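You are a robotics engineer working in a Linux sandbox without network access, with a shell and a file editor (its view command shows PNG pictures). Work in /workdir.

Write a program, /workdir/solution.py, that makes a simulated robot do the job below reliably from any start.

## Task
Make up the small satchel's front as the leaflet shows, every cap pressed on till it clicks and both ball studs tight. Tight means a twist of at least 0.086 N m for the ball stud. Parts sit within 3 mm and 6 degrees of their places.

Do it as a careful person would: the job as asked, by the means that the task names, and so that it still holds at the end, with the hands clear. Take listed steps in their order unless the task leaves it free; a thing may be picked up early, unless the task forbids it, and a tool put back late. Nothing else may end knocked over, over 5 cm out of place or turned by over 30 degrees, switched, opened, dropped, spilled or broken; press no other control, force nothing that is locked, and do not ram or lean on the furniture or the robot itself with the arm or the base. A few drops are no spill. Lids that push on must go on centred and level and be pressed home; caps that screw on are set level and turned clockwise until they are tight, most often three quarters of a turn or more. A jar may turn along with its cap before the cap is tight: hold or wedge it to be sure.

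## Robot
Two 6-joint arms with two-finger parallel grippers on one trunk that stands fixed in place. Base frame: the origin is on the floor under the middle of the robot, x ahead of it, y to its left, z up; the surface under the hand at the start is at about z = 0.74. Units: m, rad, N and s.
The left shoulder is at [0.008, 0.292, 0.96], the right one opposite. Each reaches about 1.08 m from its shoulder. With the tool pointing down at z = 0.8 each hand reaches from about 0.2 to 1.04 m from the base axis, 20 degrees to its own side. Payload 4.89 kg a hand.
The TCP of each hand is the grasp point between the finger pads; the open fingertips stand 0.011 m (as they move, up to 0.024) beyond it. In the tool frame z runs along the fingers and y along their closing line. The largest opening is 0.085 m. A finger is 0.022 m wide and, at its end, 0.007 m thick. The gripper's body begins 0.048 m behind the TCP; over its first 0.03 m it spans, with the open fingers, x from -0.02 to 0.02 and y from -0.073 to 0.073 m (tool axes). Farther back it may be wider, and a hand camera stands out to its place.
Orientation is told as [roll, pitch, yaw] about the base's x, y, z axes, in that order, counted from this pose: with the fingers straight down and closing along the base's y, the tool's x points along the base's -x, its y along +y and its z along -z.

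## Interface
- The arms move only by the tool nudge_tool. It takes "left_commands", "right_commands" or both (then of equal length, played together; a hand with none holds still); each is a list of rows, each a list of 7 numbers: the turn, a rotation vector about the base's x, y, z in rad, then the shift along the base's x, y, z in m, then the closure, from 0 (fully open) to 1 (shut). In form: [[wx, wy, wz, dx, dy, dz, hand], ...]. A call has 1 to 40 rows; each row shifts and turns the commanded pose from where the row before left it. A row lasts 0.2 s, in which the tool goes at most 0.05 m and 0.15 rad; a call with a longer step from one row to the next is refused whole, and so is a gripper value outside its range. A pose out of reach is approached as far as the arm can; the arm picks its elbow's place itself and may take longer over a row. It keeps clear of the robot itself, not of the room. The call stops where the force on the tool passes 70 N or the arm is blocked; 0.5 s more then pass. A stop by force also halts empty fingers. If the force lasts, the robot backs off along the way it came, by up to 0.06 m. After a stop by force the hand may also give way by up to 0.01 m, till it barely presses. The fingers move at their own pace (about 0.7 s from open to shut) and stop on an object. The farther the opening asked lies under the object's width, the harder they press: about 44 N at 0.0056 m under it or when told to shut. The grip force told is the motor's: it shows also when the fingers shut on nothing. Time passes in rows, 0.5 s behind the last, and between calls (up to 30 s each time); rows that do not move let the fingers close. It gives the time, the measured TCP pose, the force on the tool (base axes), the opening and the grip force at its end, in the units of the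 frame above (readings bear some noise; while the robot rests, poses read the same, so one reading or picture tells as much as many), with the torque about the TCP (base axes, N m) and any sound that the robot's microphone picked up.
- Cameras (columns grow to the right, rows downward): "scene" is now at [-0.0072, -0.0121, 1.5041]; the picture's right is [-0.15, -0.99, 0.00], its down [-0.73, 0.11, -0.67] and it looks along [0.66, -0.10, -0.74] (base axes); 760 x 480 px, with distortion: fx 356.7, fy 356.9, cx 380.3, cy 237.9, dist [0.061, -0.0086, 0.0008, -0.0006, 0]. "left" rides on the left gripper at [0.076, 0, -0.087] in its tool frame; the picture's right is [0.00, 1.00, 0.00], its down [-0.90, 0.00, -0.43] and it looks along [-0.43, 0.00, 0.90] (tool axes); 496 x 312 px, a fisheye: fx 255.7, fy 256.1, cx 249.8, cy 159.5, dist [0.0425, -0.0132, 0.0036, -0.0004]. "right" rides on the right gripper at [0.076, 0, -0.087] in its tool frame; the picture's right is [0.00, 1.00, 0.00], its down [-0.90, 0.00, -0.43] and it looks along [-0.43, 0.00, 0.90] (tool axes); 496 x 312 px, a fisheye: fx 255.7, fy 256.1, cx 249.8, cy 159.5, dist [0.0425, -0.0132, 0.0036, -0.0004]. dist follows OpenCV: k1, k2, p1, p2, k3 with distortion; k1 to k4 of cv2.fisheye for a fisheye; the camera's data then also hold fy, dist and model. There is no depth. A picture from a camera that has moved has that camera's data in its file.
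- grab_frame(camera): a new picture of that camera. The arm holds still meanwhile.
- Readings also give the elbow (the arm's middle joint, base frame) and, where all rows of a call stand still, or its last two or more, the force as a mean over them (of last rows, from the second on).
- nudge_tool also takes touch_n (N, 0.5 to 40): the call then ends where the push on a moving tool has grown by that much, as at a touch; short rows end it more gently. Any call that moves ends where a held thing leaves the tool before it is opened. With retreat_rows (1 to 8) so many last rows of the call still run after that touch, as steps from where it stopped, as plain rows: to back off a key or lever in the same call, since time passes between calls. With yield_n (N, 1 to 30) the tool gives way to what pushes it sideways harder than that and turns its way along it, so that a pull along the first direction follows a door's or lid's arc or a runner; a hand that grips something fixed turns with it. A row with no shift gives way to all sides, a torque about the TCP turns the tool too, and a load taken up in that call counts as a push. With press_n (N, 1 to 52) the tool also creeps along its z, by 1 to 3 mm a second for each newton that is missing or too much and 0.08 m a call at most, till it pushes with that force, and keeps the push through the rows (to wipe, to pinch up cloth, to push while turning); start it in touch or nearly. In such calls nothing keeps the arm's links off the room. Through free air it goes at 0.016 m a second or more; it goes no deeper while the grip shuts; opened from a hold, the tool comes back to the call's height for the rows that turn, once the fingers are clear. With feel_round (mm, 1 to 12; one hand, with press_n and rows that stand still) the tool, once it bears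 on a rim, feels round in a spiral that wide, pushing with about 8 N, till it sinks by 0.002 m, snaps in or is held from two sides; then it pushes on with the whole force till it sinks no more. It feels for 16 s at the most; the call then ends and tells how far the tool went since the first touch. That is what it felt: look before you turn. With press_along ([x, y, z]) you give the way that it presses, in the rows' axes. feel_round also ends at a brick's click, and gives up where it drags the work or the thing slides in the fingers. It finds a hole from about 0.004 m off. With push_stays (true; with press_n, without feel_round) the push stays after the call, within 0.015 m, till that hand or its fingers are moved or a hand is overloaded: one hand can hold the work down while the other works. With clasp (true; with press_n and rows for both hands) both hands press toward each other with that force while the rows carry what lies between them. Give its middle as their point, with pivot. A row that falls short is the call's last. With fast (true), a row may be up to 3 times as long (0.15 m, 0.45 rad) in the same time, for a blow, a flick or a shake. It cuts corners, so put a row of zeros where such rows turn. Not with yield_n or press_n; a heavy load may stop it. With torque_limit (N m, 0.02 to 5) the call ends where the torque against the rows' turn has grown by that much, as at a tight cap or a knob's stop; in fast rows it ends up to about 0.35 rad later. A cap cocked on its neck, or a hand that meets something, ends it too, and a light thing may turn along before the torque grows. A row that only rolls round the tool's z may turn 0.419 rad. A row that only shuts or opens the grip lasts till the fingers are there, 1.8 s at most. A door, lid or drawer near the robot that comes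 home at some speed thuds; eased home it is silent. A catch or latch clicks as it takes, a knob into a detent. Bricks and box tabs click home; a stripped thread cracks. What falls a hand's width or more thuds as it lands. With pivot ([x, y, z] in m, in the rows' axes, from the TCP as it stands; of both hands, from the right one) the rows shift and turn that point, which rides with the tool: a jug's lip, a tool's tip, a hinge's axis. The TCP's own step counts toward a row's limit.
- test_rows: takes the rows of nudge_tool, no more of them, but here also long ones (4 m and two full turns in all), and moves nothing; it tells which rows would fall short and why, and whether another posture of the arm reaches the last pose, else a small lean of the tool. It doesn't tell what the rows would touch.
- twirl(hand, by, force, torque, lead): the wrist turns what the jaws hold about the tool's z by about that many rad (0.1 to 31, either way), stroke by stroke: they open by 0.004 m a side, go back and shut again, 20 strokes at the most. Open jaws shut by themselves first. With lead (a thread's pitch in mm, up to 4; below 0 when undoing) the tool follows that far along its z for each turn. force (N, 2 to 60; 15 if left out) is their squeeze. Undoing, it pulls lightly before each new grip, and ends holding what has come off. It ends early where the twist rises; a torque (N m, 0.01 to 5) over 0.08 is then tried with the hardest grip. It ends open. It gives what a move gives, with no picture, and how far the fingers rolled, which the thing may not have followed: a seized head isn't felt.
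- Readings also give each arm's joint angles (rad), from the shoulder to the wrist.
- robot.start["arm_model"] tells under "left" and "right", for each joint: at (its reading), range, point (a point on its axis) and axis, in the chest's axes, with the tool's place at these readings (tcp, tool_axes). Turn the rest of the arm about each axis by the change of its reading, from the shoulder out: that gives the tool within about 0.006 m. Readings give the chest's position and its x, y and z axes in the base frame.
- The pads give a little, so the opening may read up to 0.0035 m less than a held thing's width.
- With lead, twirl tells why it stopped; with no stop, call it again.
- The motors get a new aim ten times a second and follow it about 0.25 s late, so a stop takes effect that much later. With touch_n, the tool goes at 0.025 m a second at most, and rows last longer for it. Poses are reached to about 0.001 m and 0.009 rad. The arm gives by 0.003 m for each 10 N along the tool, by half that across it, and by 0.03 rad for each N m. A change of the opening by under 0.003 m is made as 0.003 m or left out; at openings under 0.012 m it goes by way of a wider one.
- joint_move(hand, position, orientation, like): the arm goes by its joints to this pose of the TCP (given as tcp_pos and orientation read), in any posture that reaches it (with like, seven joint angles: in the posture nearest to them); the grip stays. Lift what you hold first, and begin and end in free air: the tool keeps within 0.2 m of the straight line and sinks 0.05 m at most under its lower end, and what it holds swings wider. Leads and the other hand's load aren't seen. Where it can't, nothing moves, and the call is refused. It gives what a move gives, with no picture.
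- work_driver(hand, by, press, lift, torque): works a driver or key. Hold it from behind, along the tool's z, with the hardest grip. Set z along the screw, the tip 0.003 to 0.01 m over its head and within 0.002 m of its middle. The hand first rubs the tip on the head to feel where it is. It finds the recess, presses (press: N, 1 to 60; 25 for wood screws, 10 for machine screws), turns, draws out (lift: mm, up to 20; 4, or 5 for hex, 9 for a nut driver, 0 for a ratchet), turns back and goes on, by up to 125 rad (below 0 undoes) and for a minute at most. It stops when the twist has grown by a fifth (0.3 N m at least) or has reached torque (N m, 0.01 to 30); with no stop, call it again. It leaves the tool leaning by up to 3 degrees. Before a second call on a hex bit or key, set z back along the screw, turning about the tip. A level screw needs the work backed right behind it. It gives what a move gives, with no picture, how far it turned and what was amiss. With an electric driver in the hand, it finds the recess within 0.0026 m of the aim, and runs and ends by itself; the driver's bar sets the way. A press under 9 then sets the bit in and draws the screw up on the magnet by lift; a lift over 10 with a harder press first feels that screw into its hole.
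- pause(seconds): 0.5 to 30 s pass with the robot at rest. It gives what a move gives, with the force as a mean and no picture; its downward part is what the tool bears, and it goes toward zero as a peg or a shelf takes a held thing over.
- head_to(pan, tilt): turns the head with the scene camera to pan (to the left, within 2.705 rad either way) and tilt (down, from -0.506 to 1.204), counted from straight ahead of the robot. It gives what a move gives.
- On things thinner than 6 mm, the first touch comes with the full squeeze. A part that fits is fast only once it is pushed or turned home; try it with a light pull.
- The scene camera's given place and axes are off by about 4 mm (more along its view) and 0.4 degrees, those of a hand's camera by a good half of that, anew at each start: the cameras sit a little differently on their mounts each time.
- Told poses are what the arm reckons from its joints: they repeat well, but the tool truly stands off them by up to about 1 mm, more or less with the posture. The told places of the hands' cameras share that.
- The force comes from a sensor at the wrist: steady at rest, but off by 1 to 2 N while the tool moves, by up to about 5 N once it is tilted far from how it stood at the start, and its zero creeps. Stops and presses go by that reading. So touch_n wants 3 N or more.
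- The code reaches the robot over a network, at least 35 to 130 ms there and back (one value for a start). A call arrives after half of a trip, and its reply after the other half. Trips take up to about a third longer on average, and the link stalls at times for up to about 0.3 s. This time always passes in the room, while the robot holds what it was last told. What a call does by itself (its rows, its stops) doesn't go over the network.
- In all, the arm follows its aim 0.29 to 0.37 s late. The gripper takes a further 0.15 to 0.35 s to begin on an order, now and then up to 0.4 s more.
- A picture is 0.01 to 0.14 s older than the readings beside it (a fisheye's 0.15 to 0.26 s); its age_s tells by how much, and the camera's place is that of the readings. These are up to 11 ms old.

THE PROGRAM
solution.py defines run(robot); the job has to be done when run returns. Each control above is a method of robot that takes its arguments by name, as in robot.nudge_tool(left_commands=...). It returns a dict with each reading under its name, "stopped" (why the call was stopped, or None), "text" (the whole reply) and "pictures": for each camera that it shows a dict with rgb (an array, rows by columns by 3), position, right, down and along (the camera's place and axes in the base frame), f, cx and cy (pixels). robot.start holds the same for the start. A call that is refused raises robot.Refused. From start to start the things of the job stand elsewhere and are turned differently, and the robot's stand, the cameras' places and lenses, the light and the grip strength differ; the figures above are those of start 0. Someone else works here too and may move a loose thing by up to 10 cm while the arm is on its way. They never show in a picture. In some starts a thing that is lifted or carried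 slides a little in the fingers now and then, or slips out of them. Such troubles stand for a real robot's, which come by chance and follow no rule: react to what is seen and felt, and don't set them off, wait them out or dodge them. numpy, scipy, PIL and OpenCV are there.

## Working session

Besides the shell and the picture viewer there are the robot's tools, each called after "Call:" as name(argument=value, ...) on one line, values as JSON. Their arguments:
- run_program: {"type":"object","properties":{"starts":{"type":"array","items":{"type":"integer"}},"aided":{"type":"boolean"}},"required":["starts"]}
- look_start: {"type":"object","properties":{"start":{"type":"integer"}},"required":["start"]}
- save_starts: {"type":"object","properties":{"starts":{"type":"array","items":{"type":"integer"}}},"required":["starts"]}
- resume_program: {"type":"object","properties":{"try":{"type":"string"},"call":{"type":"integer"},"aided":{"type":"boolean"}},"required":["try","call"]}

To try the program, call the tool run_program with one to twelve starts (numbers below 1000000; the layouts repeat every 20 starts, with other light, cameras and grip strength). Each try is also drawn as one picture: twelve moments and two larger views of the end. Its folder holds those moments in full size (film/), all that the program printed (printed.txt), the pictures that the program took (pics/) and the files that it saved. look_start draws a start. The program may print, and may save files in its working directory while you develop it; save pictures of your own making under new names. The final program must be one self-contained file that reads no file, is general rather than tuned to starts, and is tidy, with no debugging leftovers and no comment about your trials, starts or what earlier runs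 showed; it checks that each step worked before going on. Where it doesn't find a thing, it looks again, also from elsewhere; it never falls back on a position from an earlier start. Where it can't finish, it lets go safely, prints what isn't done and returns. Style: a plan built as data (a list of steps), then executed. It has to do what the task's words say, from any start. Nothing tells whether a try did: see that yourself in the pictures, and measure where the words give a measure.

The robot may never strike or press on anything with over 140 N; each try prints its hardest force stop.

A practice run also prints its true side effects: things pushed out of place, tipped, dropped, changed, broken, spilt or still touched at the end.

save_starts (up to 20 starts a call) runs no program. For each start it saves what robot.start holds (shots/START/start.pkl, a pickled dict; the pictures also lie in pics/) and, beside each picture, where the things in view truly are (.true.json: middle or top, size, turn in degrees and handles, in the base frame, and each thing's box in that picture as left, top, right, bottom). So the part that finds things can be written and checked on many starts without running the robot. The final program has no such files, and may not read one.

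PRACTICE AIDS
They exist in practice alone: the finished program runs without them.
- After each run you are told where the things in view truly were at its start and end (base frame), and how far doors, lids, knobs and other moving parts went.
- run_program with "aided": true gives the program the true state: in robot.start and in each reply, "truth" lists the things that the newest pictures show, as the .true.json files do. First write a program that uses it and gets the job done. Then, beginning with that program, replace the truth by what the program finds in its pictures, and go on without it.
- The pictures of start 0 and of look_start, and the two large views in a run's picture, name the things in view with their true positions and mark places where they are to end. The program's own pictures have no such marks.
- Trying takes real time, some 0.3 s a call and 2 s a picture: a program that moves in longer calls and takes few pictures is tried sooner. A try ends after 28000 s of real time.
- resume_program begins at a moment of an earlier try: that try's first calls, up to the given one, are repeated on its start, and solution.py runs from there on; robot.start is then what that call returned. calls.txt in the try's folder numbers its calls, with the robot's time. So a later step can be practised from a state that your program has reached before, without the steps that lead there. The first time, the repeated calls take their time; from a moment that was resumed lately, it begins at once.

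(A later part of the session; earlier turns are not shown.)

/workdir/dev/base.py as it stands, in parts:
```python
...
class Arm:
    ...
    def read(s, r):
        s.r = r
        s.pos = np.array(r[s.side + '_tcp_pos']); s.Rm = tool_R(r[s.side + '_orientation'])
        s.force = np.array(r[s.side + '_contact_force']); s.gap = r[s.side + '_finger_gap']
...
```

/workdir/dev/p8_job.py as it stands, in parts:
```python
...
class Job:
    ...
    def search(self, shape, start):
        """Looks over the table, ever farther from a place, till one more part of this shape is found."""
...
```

```bash
cd /workdir; sed -n '/====== 1 /,/====== 8/p' runs/027_start131/log.txt | grep -E "check_|judged|refind|put_on" | cut -c1-200 | head -40;  sed -n '/====== 10 /,/====== 11/p' runs/027_start131/log.txt | grep -v "true" | cut -c1-150 | sed -n 10,50p; grep -n "true ring" runs/027_start131/log.txt | head -4
```

```text
[  48  140.3 p17]   judged in spotted pocket panel(651.5 220.5 761.4 y-87.6 t0.0) s0.76 col 1.00 d [ 0.65  0.24  0.36 -0.   -0.   -1.7 ]
[  52  147.6 p17]  put_on lay the pocket panel at (0, -40.1) mm (0.0 -40.1 4.0 y0.0 t0.0)
[  54  150.9 p18]    judged in check_load pocket panel(686.4 -41.2 805.1 y-96.3 t0.4) s0.81 col 1.00 d [ 0.26  0.14  0.03 -4.12 -0.12 -0.41]
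[  54  150.9 p18]    judged in check_load pocket panel(686.4 -41.2 805.1 y-96.3 t0.4) s0.82 col 1.00 d [ 0.26  0.14  0.02 -4.35 -0.86 -0.43]
[  54  150.9 p18]   =check_load gap 54.0 grip 17 load (0.6 -0.1 -15.4 y-179.7 t0.3)
[  54  150.9 p18]   =check_satchel False (725.9 -46.4 782.0 y-96.3 t0.0)
[  54  150.9 p18]   refind_satchel
[  55  155.1 p18]   !! refind_satchel Slip a part slipped from the left hand
[  55  155.1 p18]  !! put_on Slip a part slipped from the left hand
[  72  195.9 p25]   judged in spotted pocket panel(438.9 393.4 744.6 y-179.7 t0.0) s0.89 col 1.00 d [-0.08  0.09  0.56 -0.    0.   -0.04]
[  76  203.2 p25]  put_on lay the pocket panel at (0, -40.1) mm (0.0 -40.1 4.0 y0.0 t0.0)
[  77  204.8 p25]  !! put_on Slip a part slipped from the left hand
[  94  241.9 p32]   judged in spotted pocket panel(438.8 401.7 744.2 y179.3 t0.0) s0.89 col 1.00 d [ 0.19  0.17  0.18 -0.   -0.    0.7 ]
[  98  248.7 p32]  put_on lay the pocket panel at (0, -40.1) mm (0.0 -40.1 4.0 y0.0 t0.0)
[ 101  254.6 p33]    judged in check_load pocket panel(687.7 -42.7 806.2 y-96.0 t0.4) s0.83 col 1.00 d [ 0.18 -0.25 -0.09 -1.07 -0.4   0.53]
[ 101  254.6 p33]    judged in check_load pocket panel(687.7 -42.7 806.2 y-96.0 t0.5) s0.83 col 1.00 d [ 0.17 -0.25 -0.1  -1.27 -2.49  0.56]
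[ 101  254.6 p33]   =check_load gap 54.0 grip 20 load (-0.4 -0.0 -16.3 y-180.0 t0.2)
[ 101  254.6 p33]   =check_satchel False (725.9 -46.4 782.0 y-96.3 t0.0)
[ 101  254.6 p33]   refind_satchel
[ 102  257.9 p33]   !! refind_satchel Slip a part slipped from the left hand
[ 102  257.9 p33]  !! put_on Slip a part slipped from the left hand
[ 119  299.7 p40]   judged in spotted pocket panel(527.7 224.8 748.5 y-141.7 t0.0) s0.53 col 1.00 d [-0.45 -0.86 -0.27  0.   -0.   -2.56]
[ 123  306.8 p40]  put_on lay the pocket panel at (0, -40.1) mm (0.0 -40.1 4.0 y0.0 t0.0)
[ 126  311.6 p41]    judged in check_load pocket panel(687.2 -41.9 806.6 y-96.1 t1.7) s0.80 col 1.00 d [ 0.59  0.24 -0.07 30.33 -5.71  6.42]
[ 126  311.6 p41]    judged in check_load pocket panel(687.1 -41.9 806.6 y-96.1 t2.0) s0.81 col 1.00 d [  0.51   0.29  -0.06  30.88 -17.99   6.38]
[ 126  311.6 p41]   =check_load gap 54.0 grip 20 load (0.3 -0.2 -15.6 y-179.8 t1.8)
[ 126  311.6 p41]   =check_satchel False (725.9 -46.4 782.0 y-96.3 t0.0)
[ 126  311.6 p41]   refind_satchel
[ 134  329.7 p45]    judged in check_load pocket panel(696.1 -92.6 807.0 y-89.5 t0.5) s0.75 col 1.00 d [ 0.   -0.4   0.1   5.45 -2.89  0.05]
[ 134  329.7 p45]    judged in check_load pocket panel(696.1 -92.8 807.0 y-89.5 t1.0) s0.76 col 1.00 d [ -0.09  -0.52   0.16   7.05 -14.36   0.16]
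[ 134  329.7 p45]   =check_load gap 54.0 grip 19 load (-0.1 -0.2 -15.5 y-179.8 t2.1)
[ 134  329.7 p45]   =check_satchel True (736.3 -92.4 782.0 y-89.6 t0.0)
[ 138  336.4 p46]   =check_satchel True (736.6 -92.2 782.0 y-89.5 t0.0)
[ 138  336.4 p46]   judged in confirm pocket panel(696.0 -92.3 786.3 y-89.7 t0.3) s0.83 col 0.99 d [-0.54  0.21  0.25 -1.96 -4.86 -2.54]
[ 371 1035.6 p129]  =set_gap asked 34.0 gap 33.9 grip 0 F[ 0.8 -0.3  0.1]
[ 372 1036.7 p129]  search ring tab [788.1   -1.26 839.44]
[ 378 1044.7 p132]   =strays cpu 518
          ring tab(886.6 141.2 748.0 y-177.6 t180.0) s0.26
          ring tab(712.0 -11.4 782.2 y0.6 t180.0) s0.25
          ring tab(844.4 128.2 748.0 y-87.2 t180.0) s0.22
[ 378 1044.7 p132]   inspect ring tab(886.6 141.2 748.0 y-177.6 t180.0) s0.26
[ 384 1060.1 p135]    =strays cpu 525
[ 384 1060.1 p135]   inspect ring tab(712.0 -11.4 782.2 y0.6 t180.0) s0.25
[ 390 1075.0 p138]    =strays cpu 532
[ 390 1075.0 p138]   inspect ring tab(844.4 128.2 748.0 y-87.2 t180.0) s0.22
[ 396 1089.2 p141]    =strays cpu 538
[ 402 1104.7 p144]   =strays cpu 545
          ring tab(854.4 129.7 748.0 y92.3 t180.0) s0.23
[ 402 1104.7 p144]   inspect ring tab(854.4 129.7 748.0 y92.3 t180.0) s0.23
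[ 408 1118.5 p147]    =strays cpu 549
[ 414 1130.3 p150]   =strays cpu 555
          ring tab(710.3 -69.6 786.0 y0.4 t180.0) s0.23
          ring tab(708.7 -13.4 786.0 y0.6 t180.0) s0.18
[ 414 1130.3 p150]   inspect ring tab(710.3 -69.6 786.0 y0.4 t180.0) s0.23
[ 420 1143.1 p153]    =strays cpu 560
[ 420 1143.1 p153]   inspect ring tab(708.7 -13.4 786.0 y0.6 t180.0) s0.18
[ 426 1154.2 p156]    =strays cpu 565
[ 433 1172.5 p159]   =strays cpu 574
          ring tab(711.7 -10.3 783.2 y1.4 t180.0) s0.36
          ring tab(713.4 -171.5 786.0 y-179.2 t180.0) s0.23
[ 433 1172.5 p159]   inspect ring tab(711.7 -10.3 783.2 y1.4 t180.0) s0.36
[ 439 1188.8 p162]    =strays cpu 578
[ 439 1188.8 p162]   inspect ring tab(713.4 -171.5 786.0 y-179.2 t180.0) s0.23
[ 445 1199.5 p165]    =strays cpu 584
[ 452 1217.1 p168]   =strays cpu 592
          ring tab(740.2 48.7 751.1 y73.4 t89.4) s0.53
[ 452 1217.1 p168]   inspect ring tab(740.2 48.7 751.1 y73.4 t89.4) s0.53
[ 458 1232.3 p171]    =strays cpu 599
[ 465 1251.0 p174]   =strays cpu 607
          ring tab(833.3 -398.9 771.5 y10.0 t165.9) s0.44
[ 465 1251.0 p174]   inspect ring tab(833.3 -398.9 771.5 y10.0 t165.9) s0.44
[ 471 1266.5 p177]    =strays cpu 615
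[ 478 1286.5 p180]   =strays cpu 627
          ring tab(826.4 326.2 748.0 y-81.1 t180.0) s0.21
[ 478 1286.5 p180]   inspect ring tab(826.4 326.2 748.0 y-81.1 t180.0) s0.21
356:            true ring tab [843. 307. 759.]
357:            true ring tab [729.  51. 752.]
360:            true ring tab [843. 307. 759.]
361:            true ring tab [729.  51. 752.]
```

```bash
cd /workdir; python3 - <<'EOF'
import glob,re
from collections import Counter
picks=Counter(); 
for f in sorted(glob.glob('runs/0[12]*/log.txt')):
    L=open(f).read().splitlines(); last=None; grip=None; n=0; t0=0
    for i,l in enumerate(L):
        m=re.search(r'pick Move (\w+) ([a-z ]+)\(',l)
        if m: last=m.groups(); picks[m[2]]+=1; n+=1
        m=re.search(r'=set_gap asked [\d.]+ gap [\d.]+ grip (\d+)',l)
        if m and int(m[1])>8: grip=m[1]; t0=float(l[6:12])
        if 'left the tool' in l: print(f[5:17],'pick#%d'%n,last,'grip',grip,'dt %.1f'%(float(l[6:12])-t0),re.search(r'row \d+',l)[0] if 'row' in l else '', 'thud' in l, L[i+1][18:50].strip())
print(picks)
EOF
```

```text
019_start41/ pick#15 ('right', 'rivet cap') grip 30 dt 6.0 row 9 False !! put_on Trouble the right arm
019_start41/ pick#15 ('right', 'rivet cap') grip 30 dt 6.0 row 9 False recover
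019_start42/ pick#2 ('right', 'pocket panel') grip 17 dt 6.0 row 10 False !! put_on Trouble the right arm
019_start42/ pick#2 ('right', 'pocket panel') grip 17 dt 6.0 row 10 False recover
019_start43/ pick#9 ('right', 'closing strap') grip 23 dt 4.3 row 5 False !! put_on Trouble the right arm
019_start43/ pick#9 ('right', 'closing strap') grip 23 dt 4.3 row 5 False recover
019_start44/ pick#20 ('right', 'ball stud') grip 21 dt 6.3 row 12 True !! refind_satchel Trouble the
019_start44/ pick#20 ('right', 'ball stud') grip 21 dt 6.3 row 12 False !! put_on Trouble the right ar
019_start44/ pick#20 ('right', 'ball stud') grip 21 dt 6.3 row 12 False recover
021_start104 pick#8 ('right', 'rivet cap') grip 19 dt 1.1 row 4 False !! pick Slip a part slipped fro
021_start108 pick#8 ('right', 'rivet cap') grip 20 dt 1.2 row 4 False !! pick Slip a part slipped fro
021_start111 pick#1 ('left', 'flap panel') grip 19 dt 3.9 row 9 False !! put_on Slip a part slipped f
027_start131 pick#2 ('left', 'pocket panel') grip 17 dt 9.0 row 16 True !! refind_satchel Slip a part
027_start131 pick#3 ('left', 'pocket panel') grip 20 dt 3.2 row 4 False !! put_on Slip a part slipped f
027_start131 pick#4 ('left', 'pocket panel') grip 20 dt 10.7 row 10 True !! refind_satchel Slip a part
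027_start133 pick#1 ('left', 'flap panel') grip 28 dt 2.9 row 5 False !! put_on Slip a part slipped f
027_start133 pick#2 ('left', 'flap panel') grip 25 dt 4.6 row 13 False !! put_on Slip a part slipped f
027_start157 pick#3 ('left', 'ring tab') grip 18 dt 23.6 row 2 False !! set_gap Slip a part slipped
Counter({'rivet cap': 142, 'ring tab': 81, 'flap panel': 51, 'closing strap': 48, 'cat badge': 44, 'eye cap': 42, 'pocket panel': 38, 'ball stud': 36, 'nose cap': 21, 'silver concho': 18})
```

```bash
cd /workdir; sed -n '/====== 0 /,/====== 10/p' runs/027_start133/log.txt | grep -v true| cut -c1-190 | head -50; grep -B14 -A22 "set_gap Slip" runs/027_start157/log.txt | cut -c1-190
```

```text
[  28   84.0 p13]  ====== 0 lay the flap panel at (0, 42.1) mm cpu 68 real 395
[  28   84.0 p13]  =choose Move left flap panel(804.2 220.3 761.0 y-85.5 t0.0) s0.75 c0.8 hand(804.2 220.3 776.2 y-85.5 t0.0) -> (758.1 -9.8 801.2 y1.4 t0.0) final cpu 68
[  28   84.0 p13]  pick Move left flap panel(804.2 220.3 761.0 y-85.5 t0.0) s0.75 c0.8 hand(804.2 220.3 776.2 y-85.5 t0.0) -> (758.1 -9.8 801.2 y1.4 t0.0) final
[  31  112.1 p14]   judged in spotted flap panel(804.5 220.1 761.7 y-85.5 t0.0) s0.85 col 1.00 d [ 0.32 -0.19  0.65 -0.   -0.    0.23]
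[  33  115.8 p14]   =feel 0.4 xy [ 0.02 -0.08] F[ 0.2 -0.5  0.3] (4,)
[  34  117.6 p14]   =set_gap asked 51.7 gap 55.9 grip 28 F[ 0.  -0.2  0.5]
[  35  119.1 p14]  put_on lay the flap panel at (0, 42.1) mm (0.0 42.1 4.0 y0.0 t0.0)
[  36  120.5 p14]      > nudge_tool [] stopped in row 5 (left hand): the held thing left the tool; the commanded pose is now the measured one {}
[  36  120.5 p14]  !! put_on Slip a part slipped from the left hand
[  37  122.0 p14]  =set_gap asked 58.2 gap 58.1 grip 0 F[ 0.   0.  -0.2]
[  38  123.2 p14]  search flap panel [804.76 219.35 840.09]
[  44  130.6 p17]   =strays cpu 89
          flap panel(804.1 220.2 761.0 y-85.8 t0.0) s0.73
          flap panel(861.2 225.2 754.8 y94.1 t180.0) s0.32
          flap panel(713.3 216.7 760.1 y94.5 t180.0) s0.29
[  44  130.6 p17]   inspect flap panel(804.1 220.2 761.0 y-85.8 t0.0) s0.73
[  50  156.5 p20]    =strays cpu 102
          flap panel(804.0 220.3 761.0 y-85.8 t0.0) s0.76
[  50  156.5 p20]  =choose Move left flap panel(804.0 220.3 761.0 y-85.8 t0.0) s0.76 c0.3 hand(804.0 220.3 776.2 y-85.8 t0.0) -> (758.1 -9.8 801.2 y1.4 t0.0) final cpu 103
[  50  156.5 p20]  pick Move left flap panel(804.0 220.3 761.0 y-85.8 t0.0) s0.76 c0.3 hand(804.0 220.3 776.2 y-85.8 t0.0) -> (758.1 -9.8 801.2 y1.4 t0.0) final
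[  52  171.7 p21]   judged in spotted flap panel(803.5 219.9 761.5 y-85.8 t0.0) s0.86 col 1.00 d [-0.49 -0.39  0.54 -0.   -0.    0.14]
[  54  175.3 p21]   =feel -0.0 xy [-0.24  0.15] F[ 0.1 -0.1  0.6] (4,)
[  55  177.7 p21]   =set_gap asked 51.7 gap 55.9 grip 25 F[0.1 0.2 0.2]
[  56  179.2 p21]  put_on lay the flap panel at (0, 42.1) mm (0.0 42.1 4.0 y0.0 t0.0)
[  57  182.3 p21]      > nudge_tool [] stopped in row 13 (left hand): the held thing left the tool; the commanded pose is now the measured one {}
[  57  182.3 p21]  !! put_on Slip a part slipped from the left hand
[  58  183.5 p21]  =set_gap asked 55.6 gap 55.9 grip 0 F[0.4 0.3 0.3]
[  59  184.6 p21]  search flap panel [770.9   54.14 839.8 ]
[  65  193.2 p24]   =strays cpu 131
          flap panel(791.4 107.8 755.8 y-31.5 t6.4) s0.70
          flap panel(789.4 174.2 760.3 y147.6 t180.0) s0.19
          flap panel(864.6 180.7 748.0 y-88.3 t180.0) s0.15
[  65  193.2 p24]   inspect flap panel(791.4 107.8 755.8 y-31.5 t6.4) s0.70
[  71  228.3 p27]    =strays cpu 149
          flap panel(791.6 107.8 755.9 y-31.5 t6.5) s0.75
[  71  228.3 p27]  =choose Move left flap panel(791.6 107.8 755.9 y-31.5 t6.5) s0.75 c0.8 hand(763.3 124.9 774.9 y-31.5 t6.5) -> (723.1 -10.6 801.2 y1.4 t0.0) final cpu 150
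[  71  228.3 p27]  pick Move left flap panel(791.6 107.8 755.9 y-31.5 t6.5) s0.75 c0.8 hand(763.3 124.9 774.9 y-31.5 t6.5) -> (723.1 -10.6 801.2 y1.4 t0.0) final
[  73  249.3 p28]   judged in spotted flap panel(791.6 107.8 756.3 y-31.4 t6.5) s0.85 col 1.00 d [-0.04 -0.    0.4  -0.   -0.    1.14]
[  75  252.8 p28]   =feel 0.8 xy [-0.02 -0.06] F[-0.4  0.1  0.7] (4,)
[  76  254.5 p28]   =set_gap asked 51.7 gap 55.9 grip 24 F[-0.1  0.1  0.4]
[  77  256.0 p28]  put_on lay the flap panel at (0, 42.1) mm (0.0 42.1 4.0 y0.0 t0.0)
[  80  260.0 p29]    judged in check_load flap panel(758.6 -9.5 806.6 y1.2 t0.3) s0.80 col 1.00 d [ 0.24 -0.03  0.29 -0.12 -2.43 -2.41]
[  80  260.0 p29]    judged in check_load flap panel(758.6 -9.5 806.6 y1.2 t0.3) s0.80 col 1.00 d [ 0.23 -0.02  0.33 -0.6  -2.95 -2.41]
[  80  260.0 p29]   =check_load gap 55.9 grip 24 load (35.3 -0.0 -15.8 y-0.1 t0.2)
[  80  260.0 p29]   =check_satchel True (760.7 -53.0 782.0 y1.5 t0.0)
[  82  265.0 p29]   =feel 1.8 xy [-0.14 -0.52] F[-0.3 -0.8  1. ] (4,)
[  83  266.6 p29]  =set_gap asked 61.9 gap 62.2 grip 0 F[-0.4 -0.1  0.3]
[  84  268.1 p29]  confirm lay the flap panel at (0, 42.1) mm
[  85  268.1 p30]   =check_satchel True (760.9 -53.2 782.0 y1.5 t0.0)
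[  85  268.1 p30]   judged in confirm flap panel(759.6 -11.6 786.3 y1.5 t0.1) s0.80 col 0.98 d [-0.17 -0.47  0.28  1.86  0.6   0.18]
[  51  146.3 p17]   =set_gap asked 15.5 gap 20.0 grip 18 F[0.4 0.3 0.5]
[  52  147.9 p17]  put_on lay the ring tab at (-89.2, 48.1) mm (-89.2 48.1 8.0 y14.3 t0.0)
[  55  152.3 p18]    judged in check_load ring tab(834.4 38.6 809.7 y-74.4 t0.3) s0.57 col 0.97 d [-0.58 -0.23  0.07  1.4  -3.41 -1.79]
[  55  152.3 p18]    judged in check_load ring tab(834.2 38.6 809.9 y-74.4 t0.4) s0.59 col 1.00 d [-0.75 -0.28  0.23  3.56 -6.18 -2.08]
[  55  152.3 p18]   =check_load gap 20.0 grip 18 load (-6.6 -0.1 -19.6 y-90.0 t0.3)
[  55  152.3 p18]   =check_satchel True (789.2 -52.3 782.0 y-88.5 t0.0)
[  58  158.9 p18]   =feel 1.8 xy [-0.06 -0.18] F[0.3 0.  1. ] (4,)
[  59  160.5 p18]  =set_gap asked 26.0 gap 26.0 grip 0 F[0.5 0.  0.1]
[  60  162.1 p18]  ====== 11 lay the ring tab at (89.2, 48.1) mm cpu 69 real 501
[  60  162.1 p18]  =choose Move left ring tab(865.3 147.7 761.0 y-93.7 t0.0) s0.70 c6.4 hand(851.4 148.6 783.9 y-3.7 t30.0) -> (825.7 -140.6 812.9 y1.5 t30.0) final cpu 69
[  60  162.1 p18]  pick Move left ring tab(865.3 147.7 761.0 y-93.7 t0.0) s0.70 c6.4 hand(851.4 148.6 783.9 y-3.7 t30.0) -> (825.7 -140.6 812.9 y1.5 t30.0) final
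[  62  164.3 p19]   judged in spotted ring tab(865.0 148.2 761.1 y-93.7 t0.0) s0.77 col 1.00 d [-0.32  0.49  0.13 -0.   -0.   -0.08]
[  64  168.1 p19]   =feel -0.7 xy [ 0.09 -0.39] F[-0.1  0.4  0.1] (4,)
[  65  169.9 p19]       > nudge_tool [] stopped in row 2 (left hand): the held thing left the tool; the commanded pose is now the measured one {}
[  65  169.9 p19]   !! set_gap Slip a part slipped from the left hand
[  65  169.9 p19]  !! pick Slip a part slipped from the left hand
[  66  171.5 p19]  =set_gap asked 21.6 gap 21.6 grip 0 F[-0.1  0.5 -0.3]
[  67  173.3 p19]  search ring tab [850.88 148.65 785.24]
[  73  181.3 p22]   =strays cpu 77
          ring tab(867.0 157.5 757.1 y-62.7 t0.0) s0.57
          ring tab(714.9 146.2 744.0 y175.3 t180.0) s0.31
          ring tab(916.7 134.2 744.3 y175.3 t180.0) s0.24
          ring tab(675.3 326.1 755.3 y175.6 t180.0) s0.21
            true ring tab [847.  41. 788.]
            true ring tab [878. 163. 755.]
[  73  181.3 p22]   inspect ring tab(867.0 157.5 757.1 y-62.7 t0.0) s0.57
[  79  195.9 p25]    =strays cpu 87
          ring tab(866.9 158.5 757.6 y-63.8 t17.9) s0.70
            true ring tab [847.  41. 788.]
            true ring tab [878. 163. 755.]
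[  79  195.9 p25]  =choose Move left ring tab(866.9 158.5 757.6 y-63.8 t17.9) s0.70 c6.5 hand(854.7 159.5 781.4 y28.6 t26.1) -> (825.7 -140.6 812.9 y1.5 t30.0) final cpu 87
[  79  195.9 p25]  pick Move left ring tab(866.9 158.5 757.6 y-63.8 t17.9) s0.70 c6.5 hand(854.7 159.5 781.4 y28.6 t26.1) -> (825.7 -140.6 812.9 y1.5 t30.0) final
[  81  209.1 p26]   judged in spotted ring tab(868.2 159.2 758.1 y-62.8 t17.9) s0.76 col 1.00 d [ 1.3   0.68  0.54  0.   -0.   17.49]
[  83  212.8 p26]   =feel 0.0 xy [ 0.1  -0.57] F[0.  0.3 0. ] (4,)
[  84  214.6 p26]   =set_gap asked 15.5 gap 20.0 grip 18 F[-0.3  0.4 -0.2]
[  85  216.2 p26]  put_on lay the ring tab at (89.2, 48.1) mm (89.2 48.1 8.0 y-14.3 t0.0)
[  88  220.8 p27]    judged in check_load ring tab(841.3 -140.5 810.1 y-102.8 t0.2) s0.62 col 0.96 d [ 1.21 -0.69  0.06  0.78  7.03  0.81]
```

```bash
cd /workdir; wc -l dev/p*_*.py; cat dev/p1_*.py dev/p2_*.py dev/p3_*.py
```

```text
  102 dev/p1_geometry.py
  256 dev/p2_shapes.py
  170 dev/p3_vision.py
  255 dev/p4_find.py
  135 dev/p5_hand.py
  211 dev/p6_room.py
  260 dev/p7_plan.py
  525 dev/p8_job.py
 1914 total
import re
from collections import Counter
from contextlib import suppress
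from copy import copy
from dataclasses import dataclass
from functools import lru_cache
from itertools import cycle

import cv2
import numpy as np
from scipy.spatial.transform import Rotation

MM = 1e-3
UP = np.array([0.0, 0.0, 1.0])


# ---------------------------------------------------------------- poses

def frame(position=(0, 0, 0), turn=(0, 0, 0)):
    """A 4 x 4 pose from a position and a rotation vector."""
    pose = np.eye(4)
    pose[:3, :3] = cv2.Rodrigues(np.array(turn, float))[0]
    pose[:3, 3] = position
    return pose


def level(position, yaw=0.0):
    return frame(position, (0, 0, yaw))


def inverse(pose):
    return np.linalg.inv(pose)


def carry(pose, points):
    return np.asarray(points, float) @ pose[:3, :3].T + pose[:3, 3]


def shifted(pose, by):
    return frame(by) @ pose


def lifted(pose, height):
    return shifted(pose, (0, 0, height))


def varied(pose, change):
    """The pose shifted by change[:3] and turned in place by change[3:], in the outer axes."""
    result = frame(turn=change[3:6]) @ pose
    result[:3, 3] = pose[:3, 3] + change[:3]
    return result


def difference(pose, start):
    """The change that takes start to pose; the counterpart of varied."""
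    turn = Rotation.from_matrix(pose[:3, :3] @ start[:3, :3].T).as_rotvec()
    return np.r_[pose[:3, 3] - start[:3, 3], turn]


def yaw_of(pose):
    """The turn about the vertical, told by the y axis, so that a lean about that axis doesn't change it."""
    return np.arctan2(-pose[0, 1], pose[1, 1])


def glide(start, end, step, turn):
    """Even steps from one pose to another, with the yaw and the lean changing apart."""
    ends = np.array([np.r_[pose[:3, 3], yaw_of(pose), difference(pose, level((0, 0, 0), yaw_of(pose)))[3:]
                           @ level((0, 0, 0), yaw_of(pose))[:3, :3]] for pose in (start, end)])
    change = ends[1] - ends[0]
    count = max(1, int(np.ceil(max(norm(change[:3]) / step, norm(change[3:]) / turn))))
    return [level(at[:3], at[3]) @ frame(turn=at[4:]) for at in np.linspace(*ends, count + 1)[1:]]


def tilt_of(pose):
    return np.arccos(np.clip(pose[2, 2], -1, 1))


def leaning(degrees):
    return frame(turn=(0, np.radians(degrees), 0))


def wrap(angle):
    return (angle + np.pi) % (2 * np.pi) - np.pi


def norm(vector):
    return float(np.linalg.norm(vector))


def unit(vectors):
    return vectors / (np.linalg.norm(vectors, axis=-1, keepdims=True) + 1e-12)


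def covers(outline, point):
    """Whether a level outline has the point over or under it."""
    return cv2.pointPolygonTest(outline[:, :2].astype(np.float32), tuple(point[:2].tolist()), False) >= 0


def lattice(low, high, spacing):
    """Evenly spaced points that fill a box, its faces included."""
    axes = [np.linspace(a, b, 1 + int(np.ceil((b - a) / spacing))) for a, b in zip(low, high)]
    return np.stack(np.meshgrid(*axes, indexing='ij'), -1).reshape(-1, len(axes))


# ---------------------------------------------------------------- shapes (drawn in mm)

STEP, LIGHT_LINE, DARK_LINE = 0, 1, -1
HOLE_RADIUS = 2.5

# Heights of the surfaces that things rest on.
TABLE, BOARD, PEDESTAL, RISER, FACE = 0.740, 0.748, 0.755, 0.757, 0.782

# A colour is a range of log(red / green) and a range of log(blue / green), after white balance.
GREY = (-0.08, 0.08), (-0.11, 0.10)
WOOD = (0.09, 0.27), (-0.38, -0.12)
TAN = (0.08, 0.32), (-0.47, -0.18)
SUEDE = (0.11, 0.25), (-0.33, -0.15)
CREAM = (-0.03, 0.18), (-0.35, -0.10)
BROWN = (0.27, 0.62), (-0.48, -0.16)
DARK_BROWN = (0.17, 0.50), (-0.22, 0.02)
GREEN = (-0.75, -0.18), (-0.16, 0.14)
RED = (0.55, 1.40), (-0.25, 0.25)
GOLD = (0.03, 0.50), (-2.00, -0.42)
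BLUE = (-1.00, -0.12), (0.18, 1.10)
PINK = (0.22, 0.80), (0.03, 0.40)


def arc(x, y, radius, start, end):
    angles = np.radians(np.linspace(start, end, 2 + int(abs(end - start) / 12)))
    return np.c_[x + radius * np.cos(angles), y + radius * np.sin(angles)]


def mirrored(right_half):
    """A closed anticlockwise outline from its right half, given from the bottom up."""
    half = np.vstack(right_half).astype(float)
    return np.vstack([half, half[::-1] * (-1, 1), half[:1]])


def rounded(half_width, bottom, top, bottom_radius, top_radius):
    return mirrored([arc(half_width - bottom_radius, bottom + bottom_radius, bottom_radius, -90, 0),
                     arc(half_width - top_radius, top - top_radius, top_radius, 0, 90)])


def raised(line, height):
    """Points in m from a flat line and its height, both in mm."""
    return np.c_[line, np.full(len(line), height)] * MM


def along(line, spacing):
    """Evenly spaced points on a line of points, and the line's direction at each."""
    run = np.r_[0, np.cumsum(np.linalg.norm(np.diff(line, axis=0), axis=1))]
    count = max(2, int(round(run[-1] / spacing)))
    places = (np.arange(count) + 0.5) * run[-1] / count

    def at(offset):
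        return np.stack([np.interp(places + offset, run, column) for column in line.T], -1)

    return at(0), unit(at(0.3 * spacing) - at(-0.3 * spacing))


def contour_of(lines):
    """Points, directions and kinds from (line in m, spacing in mm, kind of edge) entries."""
    pieces = []
    for line, spacing, kind in lines:
        points, directions = along(line, spacing * MM)
        pieces.append((points, directions, np.full(len(points), kind)))
    return [np.concatenate(column) for column in zip(*pieces)]


class Shape:
    """blocks are sets of points whose hulls hold the shape, and stand is the height at which it is laid out.

    tilts are those at which it can lie. To right it, it may be let go at a tilt up to tipping, from as high as fall.
    """

    def __init__(self, name, colour, blocks, box, stand, tilts, tipping, fall):
        self.name, self.colour, self.blocks, self.points = name, colour, blocks, np.vstack(blocks)
        self.box, self.reach = np.array([box.min(0), box.max(0)]), norm(np.ptp(box, axis=0)) / 2
        self.stand, self.tilts, self.tipping, self.fall = stand, tilts, np.radians(tipping), fall * MM

    def rest(self, tilt=0):
        """Its pose when it lies at this tilt on a floor at height 0."""
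        return lifted(leaning(tilt), -carry(leaning(tilt), self.points)[:, 2].min())


class Plate(Shape):
    """A flat part with its origin on its face and a plain back; y points to the satchel's handle."""

    def __init__(self, name, colour, outline, holes=(), stitches=None, marks=(), thickness=4.0, trim=None):
        self.height, holes = thickness * MM, np.reshape(holes, (-1, 2))
        spacing = np.clip(np.ptp(outline, axis=0).max() / 80, 0.9, 2.2)
        top, bottom = ([(raised(outline, z), spacing, STEP)]
                       + [(raised(arc(x, y, HOLE_RADIUS, 0, 360), z), 1.0, STEP) for x, y in holes]
                       for z in (0, -thickness))
        top += [(raised(mark, 0), 1.5, DARK_LINE) for mark in marks]
        if stitches is not None:
            top.append((raised(stitches, 0), 0.6 * spacing, LIGHT_LINE))
        self.from_above = contour_of(top), contour_of(bottom[:1])
        self.from_below = contour_of(bottom), contour_of(top[:1])
        self.inner = raised([spot for spot in lattice(outline.min(0), outline.max(0), 3 * spacing)
                             if cv2.pointPolygonTest(outline.astype(np.float32), tuple(spot), True) > 4.5
                             and np.all(np.linalg.norm(holes - spot, axis=1) > 5)], 0)
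        self.trim, blocks = [], [np.vstack([raised(outline, 0), raised(outline, -thickness)])]
        if trim:
            trim_colour, line, height, radius = trim
            self.trim = [(trim_colour, along(raised(line, height), 2 * MM)[0])]
            blocks.append(np.vstack([raised(arc(x, y, radius, 0, 360), height + radius) for x, y in line]))
        super().__init__(name, colour, blocks, blocks[0], RISER, (0, 180), 72, 30)

    def spots(self, pose):
        """(colour, points) pairs for the side that is up."""
        return [(self.colour, self.inner) if pose[2, 2] > 0 else (SUEDE, self.inner - UP * self.height), *self.trim]

    def contour(self, eye):
        """What a camera at eye (in the part's frame) sees of the edges."""
        near, far = self.from_above if eye[2] > -self.height else self.from_below
        facing = np.sum(np.cross(far[1], UP) * unit(eye - far[0]), axis=1) > 0.3
        facing &= self.height < 10 * MM
        return [np.concatenate([one, other[facing]]) for one, other in zip(near, far)]


class Turned(Shape):
    """A round part with its origin in the middle of its foot, made of convex (radius, height) profiles.

    A bore goes through it; a socket opens in its foot only.
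    """

    def __init__(self, name, colour, profiles, tilts, tipping, fall, bore=None, socket=None):
        self.bore, self.socket = bore, socket
        self.radius, self.height = np.vstack(profiles).max(0) * MM
        ring = unit(along(arc(0, 0, 1, 0, 360), 0.1)[0])
        bodies = [np.vstack([raised(radius * ring, height) for radius, height in profile]) for profile in profiles]
        self.inner = np.vstack([0.6 * body[::7] + 0.4 * body.mean(0) for body in bodies])
        if bore:
            self.inner = raised(0.65 * self.radius / MM * ring[::3], self.height / MM)
        super().__init__(name, colour, bodies, np.vstack(bodies), PEDESTAL, tilts, tipping, fall)

    def spots(self, pose):
        return [(self.colour, self.inner)]

    def contour(self, eye):
        """The silhouette from eye (in the part's frame), and the rims of a flat face."""
        sight = unit(UP * self.height / 2 - eye)
        axes = np.linalg.svd(sight[None])[2][1:]

        def flat(points):
            return ((points - eye) @ axes.T * norm(eye) / ((points - eye) @ sight)[:, None] / MM).astype(np.float32)

        rims = [body[cv2.convexHull(flat(body), returnPoints=False)[:, 0]] for body in self.blocks]
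        pieces = []
        for rim in rims:
            points, directions, kinds = contour_of([(np.vstack([rim, rim[:1]]), 0.7, STEP)])
            free = np.ones(len(points), bool)
            for hull in (flat(other) for other in rims if other is not rim):
                free &= [cv2.pointPolygonTest(hull, (float(u), float(v)), True) < -0.4 for u, v in flat(points)]
            pieces.append((points[free], directions[free], kinds[free]))
        hole = self.bore or (self.socket if sight[2] > 0.4 else None)
        if hole:
            top = self.height / MM if eye[2] > 0 else 0.0
            near = np.degrees(np.arctan2(eye[1], eye[0]))
            pieces.append(contour_of([(raised(arc(0, 0, hole, 0, 360), top), 0.6, STEP),
                                      (raised(arc(0, 0, self.radius / MM, near - 55, near + 55), top), 0.7, STEP)]))
        return [np.concatenate(column) for column in zip(*pieces)]


def domed_cap(name, colour, radius, side, height):
    angles = np.radians(np.linspace(0, 80, 7))
    dome = zip(radius * np.cos(angles), side + (height - side) * np.sin(angles) / np.sin(angles[-1]))
    return Turned(name, colour, [[(radius, 0), *dome]], (0, 90, 180), 92, 9, socket=2.2)


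LEAFLET = Plate('leaflet', GREY, rounded(210, 0, 297, 0.3, 0.3), thickness=0.0)
LEAFLET_REST = frame((0, 0, 0.004), (np.radians(60), 0, 0))
SATCHEL = Plate('satchel', BROWN, rounded(111.15, -78.1, 78.1, 14, 14), thickness=42.0,
                stitches=rounded(107.4, -74.3, 74.3, 10.6, 10.6),
                trim=(DARK_BROWN, [(-38, 95), (-29, 104), (29, 104), (38, 95)], -21, 5))
FLAP = Plate('flap panel', GREEN, rounded(105.1, -28.1, 28.1, 19, 4.5),
             [(-89, 6), (-54, 6), (-15, 8), (0, -15), (15, 8), (54, 6), (89, 6)],
             rounded(102.15, -25.05, 25.05, 16, 2.5))
POCKET = Plate('pocket panel', TAN, rounded(102.1, -27.1, 27.1, 13, 3.5), [(-89, -4), (-54, -4), (54, -4), (89, -4)])
BADGE = Plate('cat badge', CREAM, mirrored([arc(11, -8.5, 16.1, -90, 0), (27.1, 11.5), (24, 24.7), (9, 11.6)]),
              [(-15, 5.5), (0, -17.5), (15, 5.5)],
              marks=[[(side * 11.5, low), (side * 22.5, high)]
                     for side in (-1, 1) for low, high in ((-13, -7.7), (-16.3, -13.5))])
STRAP = Plate('closing strap', DARK_BROWN, mirrored([(0, -61.9), (9.5, -52.8), arc(5.5, 57.7, 4, 0, 90)]),
              [(0, -42), (0, 50)], mirrored([(0, -57.8), (6.55, -51.4), (6.55, 58.7)]))
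TAB = Plate('ring tab', RED, rounded(10, -14, 21, 10, 0.3), [(0, 0)],
            trim=(GOLD, [(-12, 19), *arc(0, 22.5, 12, 180, 0), (12, 19)], -2, 1.5))
RIVET_CAP = domed_cap('rivet cap', GOLD, 6.9, 4.2, 6.8)
EYE_CAP = domed_cap('eye cap', BLUE, 6.05, 4.3, 7.2)
NOSE_CAP = domed_cap('nose cap', PINK, 6.05, 4.3, 7.2)
CONCHO = Turned('silver concho', GREY, [[(11.1, 0), (11.1, 4)]], (0,), 45, 30, bore=2.6)
STUD = Turned('ball stud', GOLD, [[(7.9, 0), (7.9, 7.2), (5, 9.5)], arc(0, 18.2, 8.25, -70, 80)], (0, 90), 5, 3)
SATCHEL.inner = SATCHEL.inner[abs(SATCHEL.inner[:, 1]) < 10 * MM]  # the band that the panels leave bare

# The bars that the flat parts are laid out on: opposite corners in the part's frame.
RISERS = {
    FLAP: [((x - 5, -18), (x + 5, 18)) for x in (-30, 30)],
    POCKET: [((x - 5, -18), (x + 5, 18)) for x in (-30, 30)],
    BADGE: [((x - 3, -21), (x + 3, 1)) for x in (-11, 11)],
    STRAP: [((-5, y - 6), (5, y + 6)) for y in (-26, 33)],
    TAB: [((-5, -8.5), (5, 21.5))],
}

# Boxes that lie within the satchel's body and its handle's bar.
SATCHEL_BOXES = np.array([[(-107, -74, -42), (107, 74, -1.5)], [(-29, 100, -25), (29, 108, -17)]]) * MM

# The satchel's posts: x, y and height.
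POSTS = [(0, 27, 13)] + [(side * x, y, height) for side in (-1, 1) for x, y, height in (
    (15, 50, 13), (54.1, 48.1, 13), (89.2, 48.1, 13), (89.2, -44.1, 9), (54.1, -44.1, 17.5))]


# ---------------------------------------------------------------- the hand's shape
# Its frame has the origin at the TCP, z up along the fingers and y along their closing line.

FULL_GAP = 0.085
WRIST, WRIST_RADIUS = 0.242, 0.065  # how far behind the TCP the wrist's joints meet, and their size
FINGER_REACH = ([0.0, 12.3, 21.3, 29.3, 42.4, 55.3, 68.4, 85.1], [24.0, 24.1, 24.0, 23.6, 22.2, 20.0, 16.6, 10.8])
CAMERA_MOUNT = frame((-0.0757, 0, 0.087)) @ leaning(-25.51) @ np.array(
    [[0, 1, 0, 0], [1, 0, 0, 0], [0, 0, -1, 0], [0, 0, 0, 1.0]])


def finger_reach(gap):
    """How far the fingertips stand beyond the TCP at this opening."""
    return float(np.interp(gap / MM, *FINGER_REACH)) * MM


class Pads:
    """The outlines of the wide open finger pads."""

    edges = contour_of([(np.array(line) * MM, 0.6, STEP) for side in (-1, 1) for line in (
        [(-9.3, side * 43.4, -10), (-9.3, side * 48.4, -10)],
        [(-6.5, side * 42.4, -10), (8, side * 42.4, -10)],
        [(10.1, side * 42.4, -8), (10.1, side * 42.4, 15)])])

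    def contour(self, eye):
        return self.edges


def hand_boxes(gap):
    """Boxes in the hand's frame that hold the fingers and the gripper's body."""
    inner, tip = gap / 2 - 0.7 * MM, -finger_reach(gap)
    boxes = [[(-0.022, -0.075, 0.046), (0.022, 0.075, 0.12)]]
    for side in (-1, 1):
        for half, thickness, low, high in ((0.011, 0.009, tip, tip + 0.040), (0.010, 0.017, tip + 0.004, tip + 0.040),
                                           (0.019, 0.040, tip + 0.034, 0.050)):
            near, far = sorted((side * inner, side * (inner + thickness)))
            boxes.append([(-half, near, low), (half, far, high)])
    return np.array(boxes)


@lru_cache(maxsize=None)
def hand_points(gap):
    """Points that fill the fingers, the gripper, its camera and the wrist's tube."""
    fingers = [lattice(low, high, 0.004 if high[0] < 0.015 else 0.012) for low, high in hand_boxes(gap)]
    camera = carry(CAMERA_MOUNT, lattice((-0.018, -0.018, -0.030), (0.018, 0.018, 0.005), 0.012))
    tube = [raised(arc(0, 0, radius, 0, 360), height) for radius, height in ((40, 72), (42, 110), (48, 150), (50, 200))]
    return np.vstack([*fingers, camera, *tube])


# ---------------------------------------------------------------- pictures

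def tint_of(rgb):
    logs = np.log(rgb + 0.03)
    return logs[..., ::2] - logs[..., 1:2]


def likeness(tints, colour):
    """From 0 to 1, how well each (least tint, greatest tint) meets a colour's ranges."""
    low, high = np.array(colour, np.float32).T
    return np.prod(np.clip(0.5 + np.minimum(tints[..., 2:] - low, high - tints[..., :2]) / 0.06, 0, 1), axis=-1)


class Picture:
    """A picture with its lens; pose is the camera's, and screens are (pose, box) pairs that hide things."""

    def __init__(self, data, gains=(1, 1, 1)):
        raw = cv2.GaussianBlur(data['rgb'].astype(np.float32) / 255, (0, 0), 0.6)
        gains = np.float32(gains)
        self.rgb = raw * gains
        self.lab = cv2.cvtColor(self.rgb / gains.max(), cv2.COLOR_RGB2Lab) * gains[1]
        # An overexposed channel is brighter than it reads, the more so under a cast of its colour.
        burnt = np.clip((raw / np.maximum(raw.max((0, 1)), 0.85) - 0.93) / 0.05, 0, 1)
        burnt *= np.maximum(0.15, 0.05 + np.log(gains[1] / gains))
        self.tint = np.dstack([tint_of(self.rgb) - burnt[..., 1:2], tint_of(self.rgb) + burnt[..., ::2]])
        self.focal, self.centre = np.array([data['f'], data['fy']]), np.array([data['cx'], data['cy']])
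        self.bend, self.fisheye = np.array(data['dist'], float), data['model'] == 'fisheye'
        self.pose = frame(data['position'])
        axes = np.array([data['right'], data['down'], data['along']]).T
        self.pose[:3, :3] = Rotation.from_matrix(axes).as_matrix()
        self.screens = []

    def pixels(self, points):
        """Where points in the camera's frame fall in the picture."""
        x, y, z = np.moveaxis(points, -1, 0)
        k = self.bend
        if self.fisheye:
            radius = np.hypot(x, y) + 1e-12
            angle = np.arctan2(radius, z)
            scale = angle * np.polyval([*k[::-1], 1], np.minimum(angle, 1.4) ** 2) / radius
            u, v = x * scale, y * scale
        else:
            x, y = x / np.maximum(z, 1e-3), y / np.maximum(z, 1e-3)
            square = x * x + y * y
            scale = np.polyval([k[4], k[1], k[0], 1], np.minimum(square, 3))
            u = x * scale + 2 * k[2] * x * y + k[3] * (square + 2 * x * x)
            v = y * scale + 2 * k[3] * x * y + k[2] * (square + 2 * y * y)
        return np.stack([u, v], -1) * self.focal + self.centre

    def project(self, points):
        return self.pixels(carry(inverse(self.pose), points))

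    def shows(self, points, margin=3):
        """Which points in the base frame lie in the picture and behind no screen."""
        pixels = self.project(points)
        seen = np.all((pixels > margin) & (pixels < np.array(self.rgb.shape[1::-1]) - 1 - margin), axis=-1)
        for pose, (low, high) in self.screens:
            back = inverse(pose)
            eye = carry(back, self.pose[:3, 3])
            way = carry(back, points) - eye + 1e-12
            first, second = (low - eye) / way, (high - eye) / way
            enter, leave = np.minimum(first, second).max(-1), np.maximum(first, second).min(-1)
            seen &= (enter > leave) | (enter > 1) | (leave < 0)
        return seen


def sample(image, pixels):
    pixels = pixels.astype(np.float32)
    return cv2.remap(image, pixels[..., 0], pixels[..., 1], cv2.INTER_CUBIC, borderMode=cv2.BORDER_REPLICATE)


def white_balance(snapshots):
    """The gains that make the commonest tint on the table, which is its own, grey, and that brighten a dim picture."""
    table = lattice((0.36, -0.55, TABLE), (1.0, 0.4, TABLE), 0.006)
    rgb = np.vstack([sample(picture.rgb, picture.project(table)[None])[0, picture.shows(table)]
                     for picture in map(Picture, snapshots)])
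    tints = tint_of(rgb[(rgb.max(1) > 0.15) & (rgb.max(1) < 0.95)])
    some = tints[::1 + len(tints) // 300]
    grey = some[np.argmax(np.sum(np.linalg.norm(some[:, None] - some, axis=-1) < 0.04, axis=1))]
    for _ in range(3):
        grey = np.median(tints[np.linalg.norm(tints - grey, axis=1) < 0.06], axis=0)
    return np.exp(-1.06 * np.array([grey[0], 0, grey[1]])) * np.clip(0.5 / np.median(rgb[:, 1]), 1, 2)


# ---------------------------------------------------------------- fitting a shape's edges

# How many pixels off an edge is sought, round by round.
NEAR = (5, 3.5, 2.5, 1.5, 1.5)
FAR = (9, 7, *NEAR)


def edge_offsets(picture, pixels, normals, kinds, reach):
    """For each pixel, the offset along its normal to the best edge of its kind, and that edge's worth."""
    steps = np.arange(-int(2 * reach) - 5, int(2 * reach) + 6) / 2
    across = pixels[:, None] + normals[:, None] * steps[:, None]
    sideways = normals[:, None, ::-1] * (0.7, -0.7)
    profile = sum(sample(picture.lab, across + k * sideways) for k in (-1, 0, 1)) / 3
    step = np.linalg.norm(profile[:, 6:-2] - profile[:, 2:-6], axis=-1)
    light = profile[..., 0] * kinds[:, None]
    before, after = light[:, 4:-4] - light[:, :-8], light[:, 4:-4] - light[:, 8:]
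    is_step = (kinds == STEP)[:, None]
    response = np.where(is_step, step, (before + after) / 2)
    strength = np.maximum(np.where(is_step, step / 2, np.minimum(before, after)), 0)[:, 1:-1]
    left, middle, right = response[:, :-2], response[:, 1:-1], response[:, 2:]
    places = steps[5:-5] + 0.25 * np.clip((right - left) / (2 * middle - left - right + 1e-6), -1, 1)
    worth = np.where((middle >= left) & (middle > right), strength ** 2 / (strength ** 2 + 9), 0)
    best = np.argmax(worth * np.exp(-0.5 * (places / reach) ** 2), axis=1)
    rows = np.arange(len(best))
    return places[rows, best], worth[rows, best]


def match_edges(picture, shape, in_camera, reach):
    """The shape's visible edge points, with the edge that each one finds in the picture."""
    points, directions, kinds = shape.contour(inverse(in_camera)[:3, 3])
    if not isinstance(shape, Pads):
        seen = picture.shows(carry(picture.pose @ in_camera, points))
        points, directions, kinds = points[seen], directions[seen], kinds[seen]
    if len(points) == 0:
        return points, np.zeros((0, 2)), np.zeros((0, 2)), np.zeros(0), np.zeros(0)
    pixels = picture.pixels(carry(in_camera, points))
    normals = unit(picture.pixels(carry(in_camera, points + 1e-4 * directions)) - pixels)[:, ::-1] * (1, -1)
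    offsets, worth = edge_offsets(picture, pixels, normals, kinds, reach)
    return points, normals, pixels + normals * offsets[:, None], offsets, worth


def align(sights, spread, reaches):
    """Finds the changes that lay each (picture, shape, changes -> pose in camera) on its edges.

    spread is how large each change is likely to be. Gives the changes,
    and the share of each sight's edges that the picture bears out.
    """
    spread = np.maximum(spread, 1e-7)
    changes, steps = np.zeros(len(spread)), np.eye(len(spread)) * 1e-5
    for reach in reaches:
        matches = [match_edges(picture, shape, place(changes), reach) for picture, shape, place in sights]
        worth = np.concatenate([match[4] for match in matches])

        def misses(at):
            return np.concatenate([np.sum((picture.pixels(carry(place(at), points)) - found) * normals, axis=1)
                                   for (picture, _, place), (points, normals, found, _, _) in zip(sights, matches)])

        miss = misses(changes)
        slopes = np.stack([misses(changes + step) - miss for step in steps], -1) / 1e-5
        move = np.zeros(len(spread))
        for _ in range(4):
            weights = 2 * worth / (1 + ((miss + slopes @ move) / (0.3 * reach)) ** 2) ** 2
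            stiffness = slopes.T @ (slopes * weights[:, None]) + np.diag(spread ** -2)
            move = -np.linalg.solve(stiffness, slopes.T @ (weights * miss) + changes / spread ** 2)
        changes = changes + move
    shares = []
    for picture, shape, place in sights:
        offsets, worth = match_edges(picture, shape, place(changes), 1.5)[3:]
        shares.append(np.sum(worth * np.exp(-(offsets / 0.8) ** 2)) / max(len(worth), 20))
    return changes, shares


@dataclass
class Fit:
    pose: np.ndarray
    share: float


def fit(shape, pose, pictures, spread, reaches=NEAR):
    """Refines a pose in the base frame; spread is in mm and mrad."""
    sights = [(picture, shape, lambda change, back=inverse(picture.pose): back @ varied(pose, change))
              for picture in pictures]
    change, shares = align(sights, np.array(spread) * MM, reaches)
    return Fit(varied(pose, change), float(np.mean(shares)))
```

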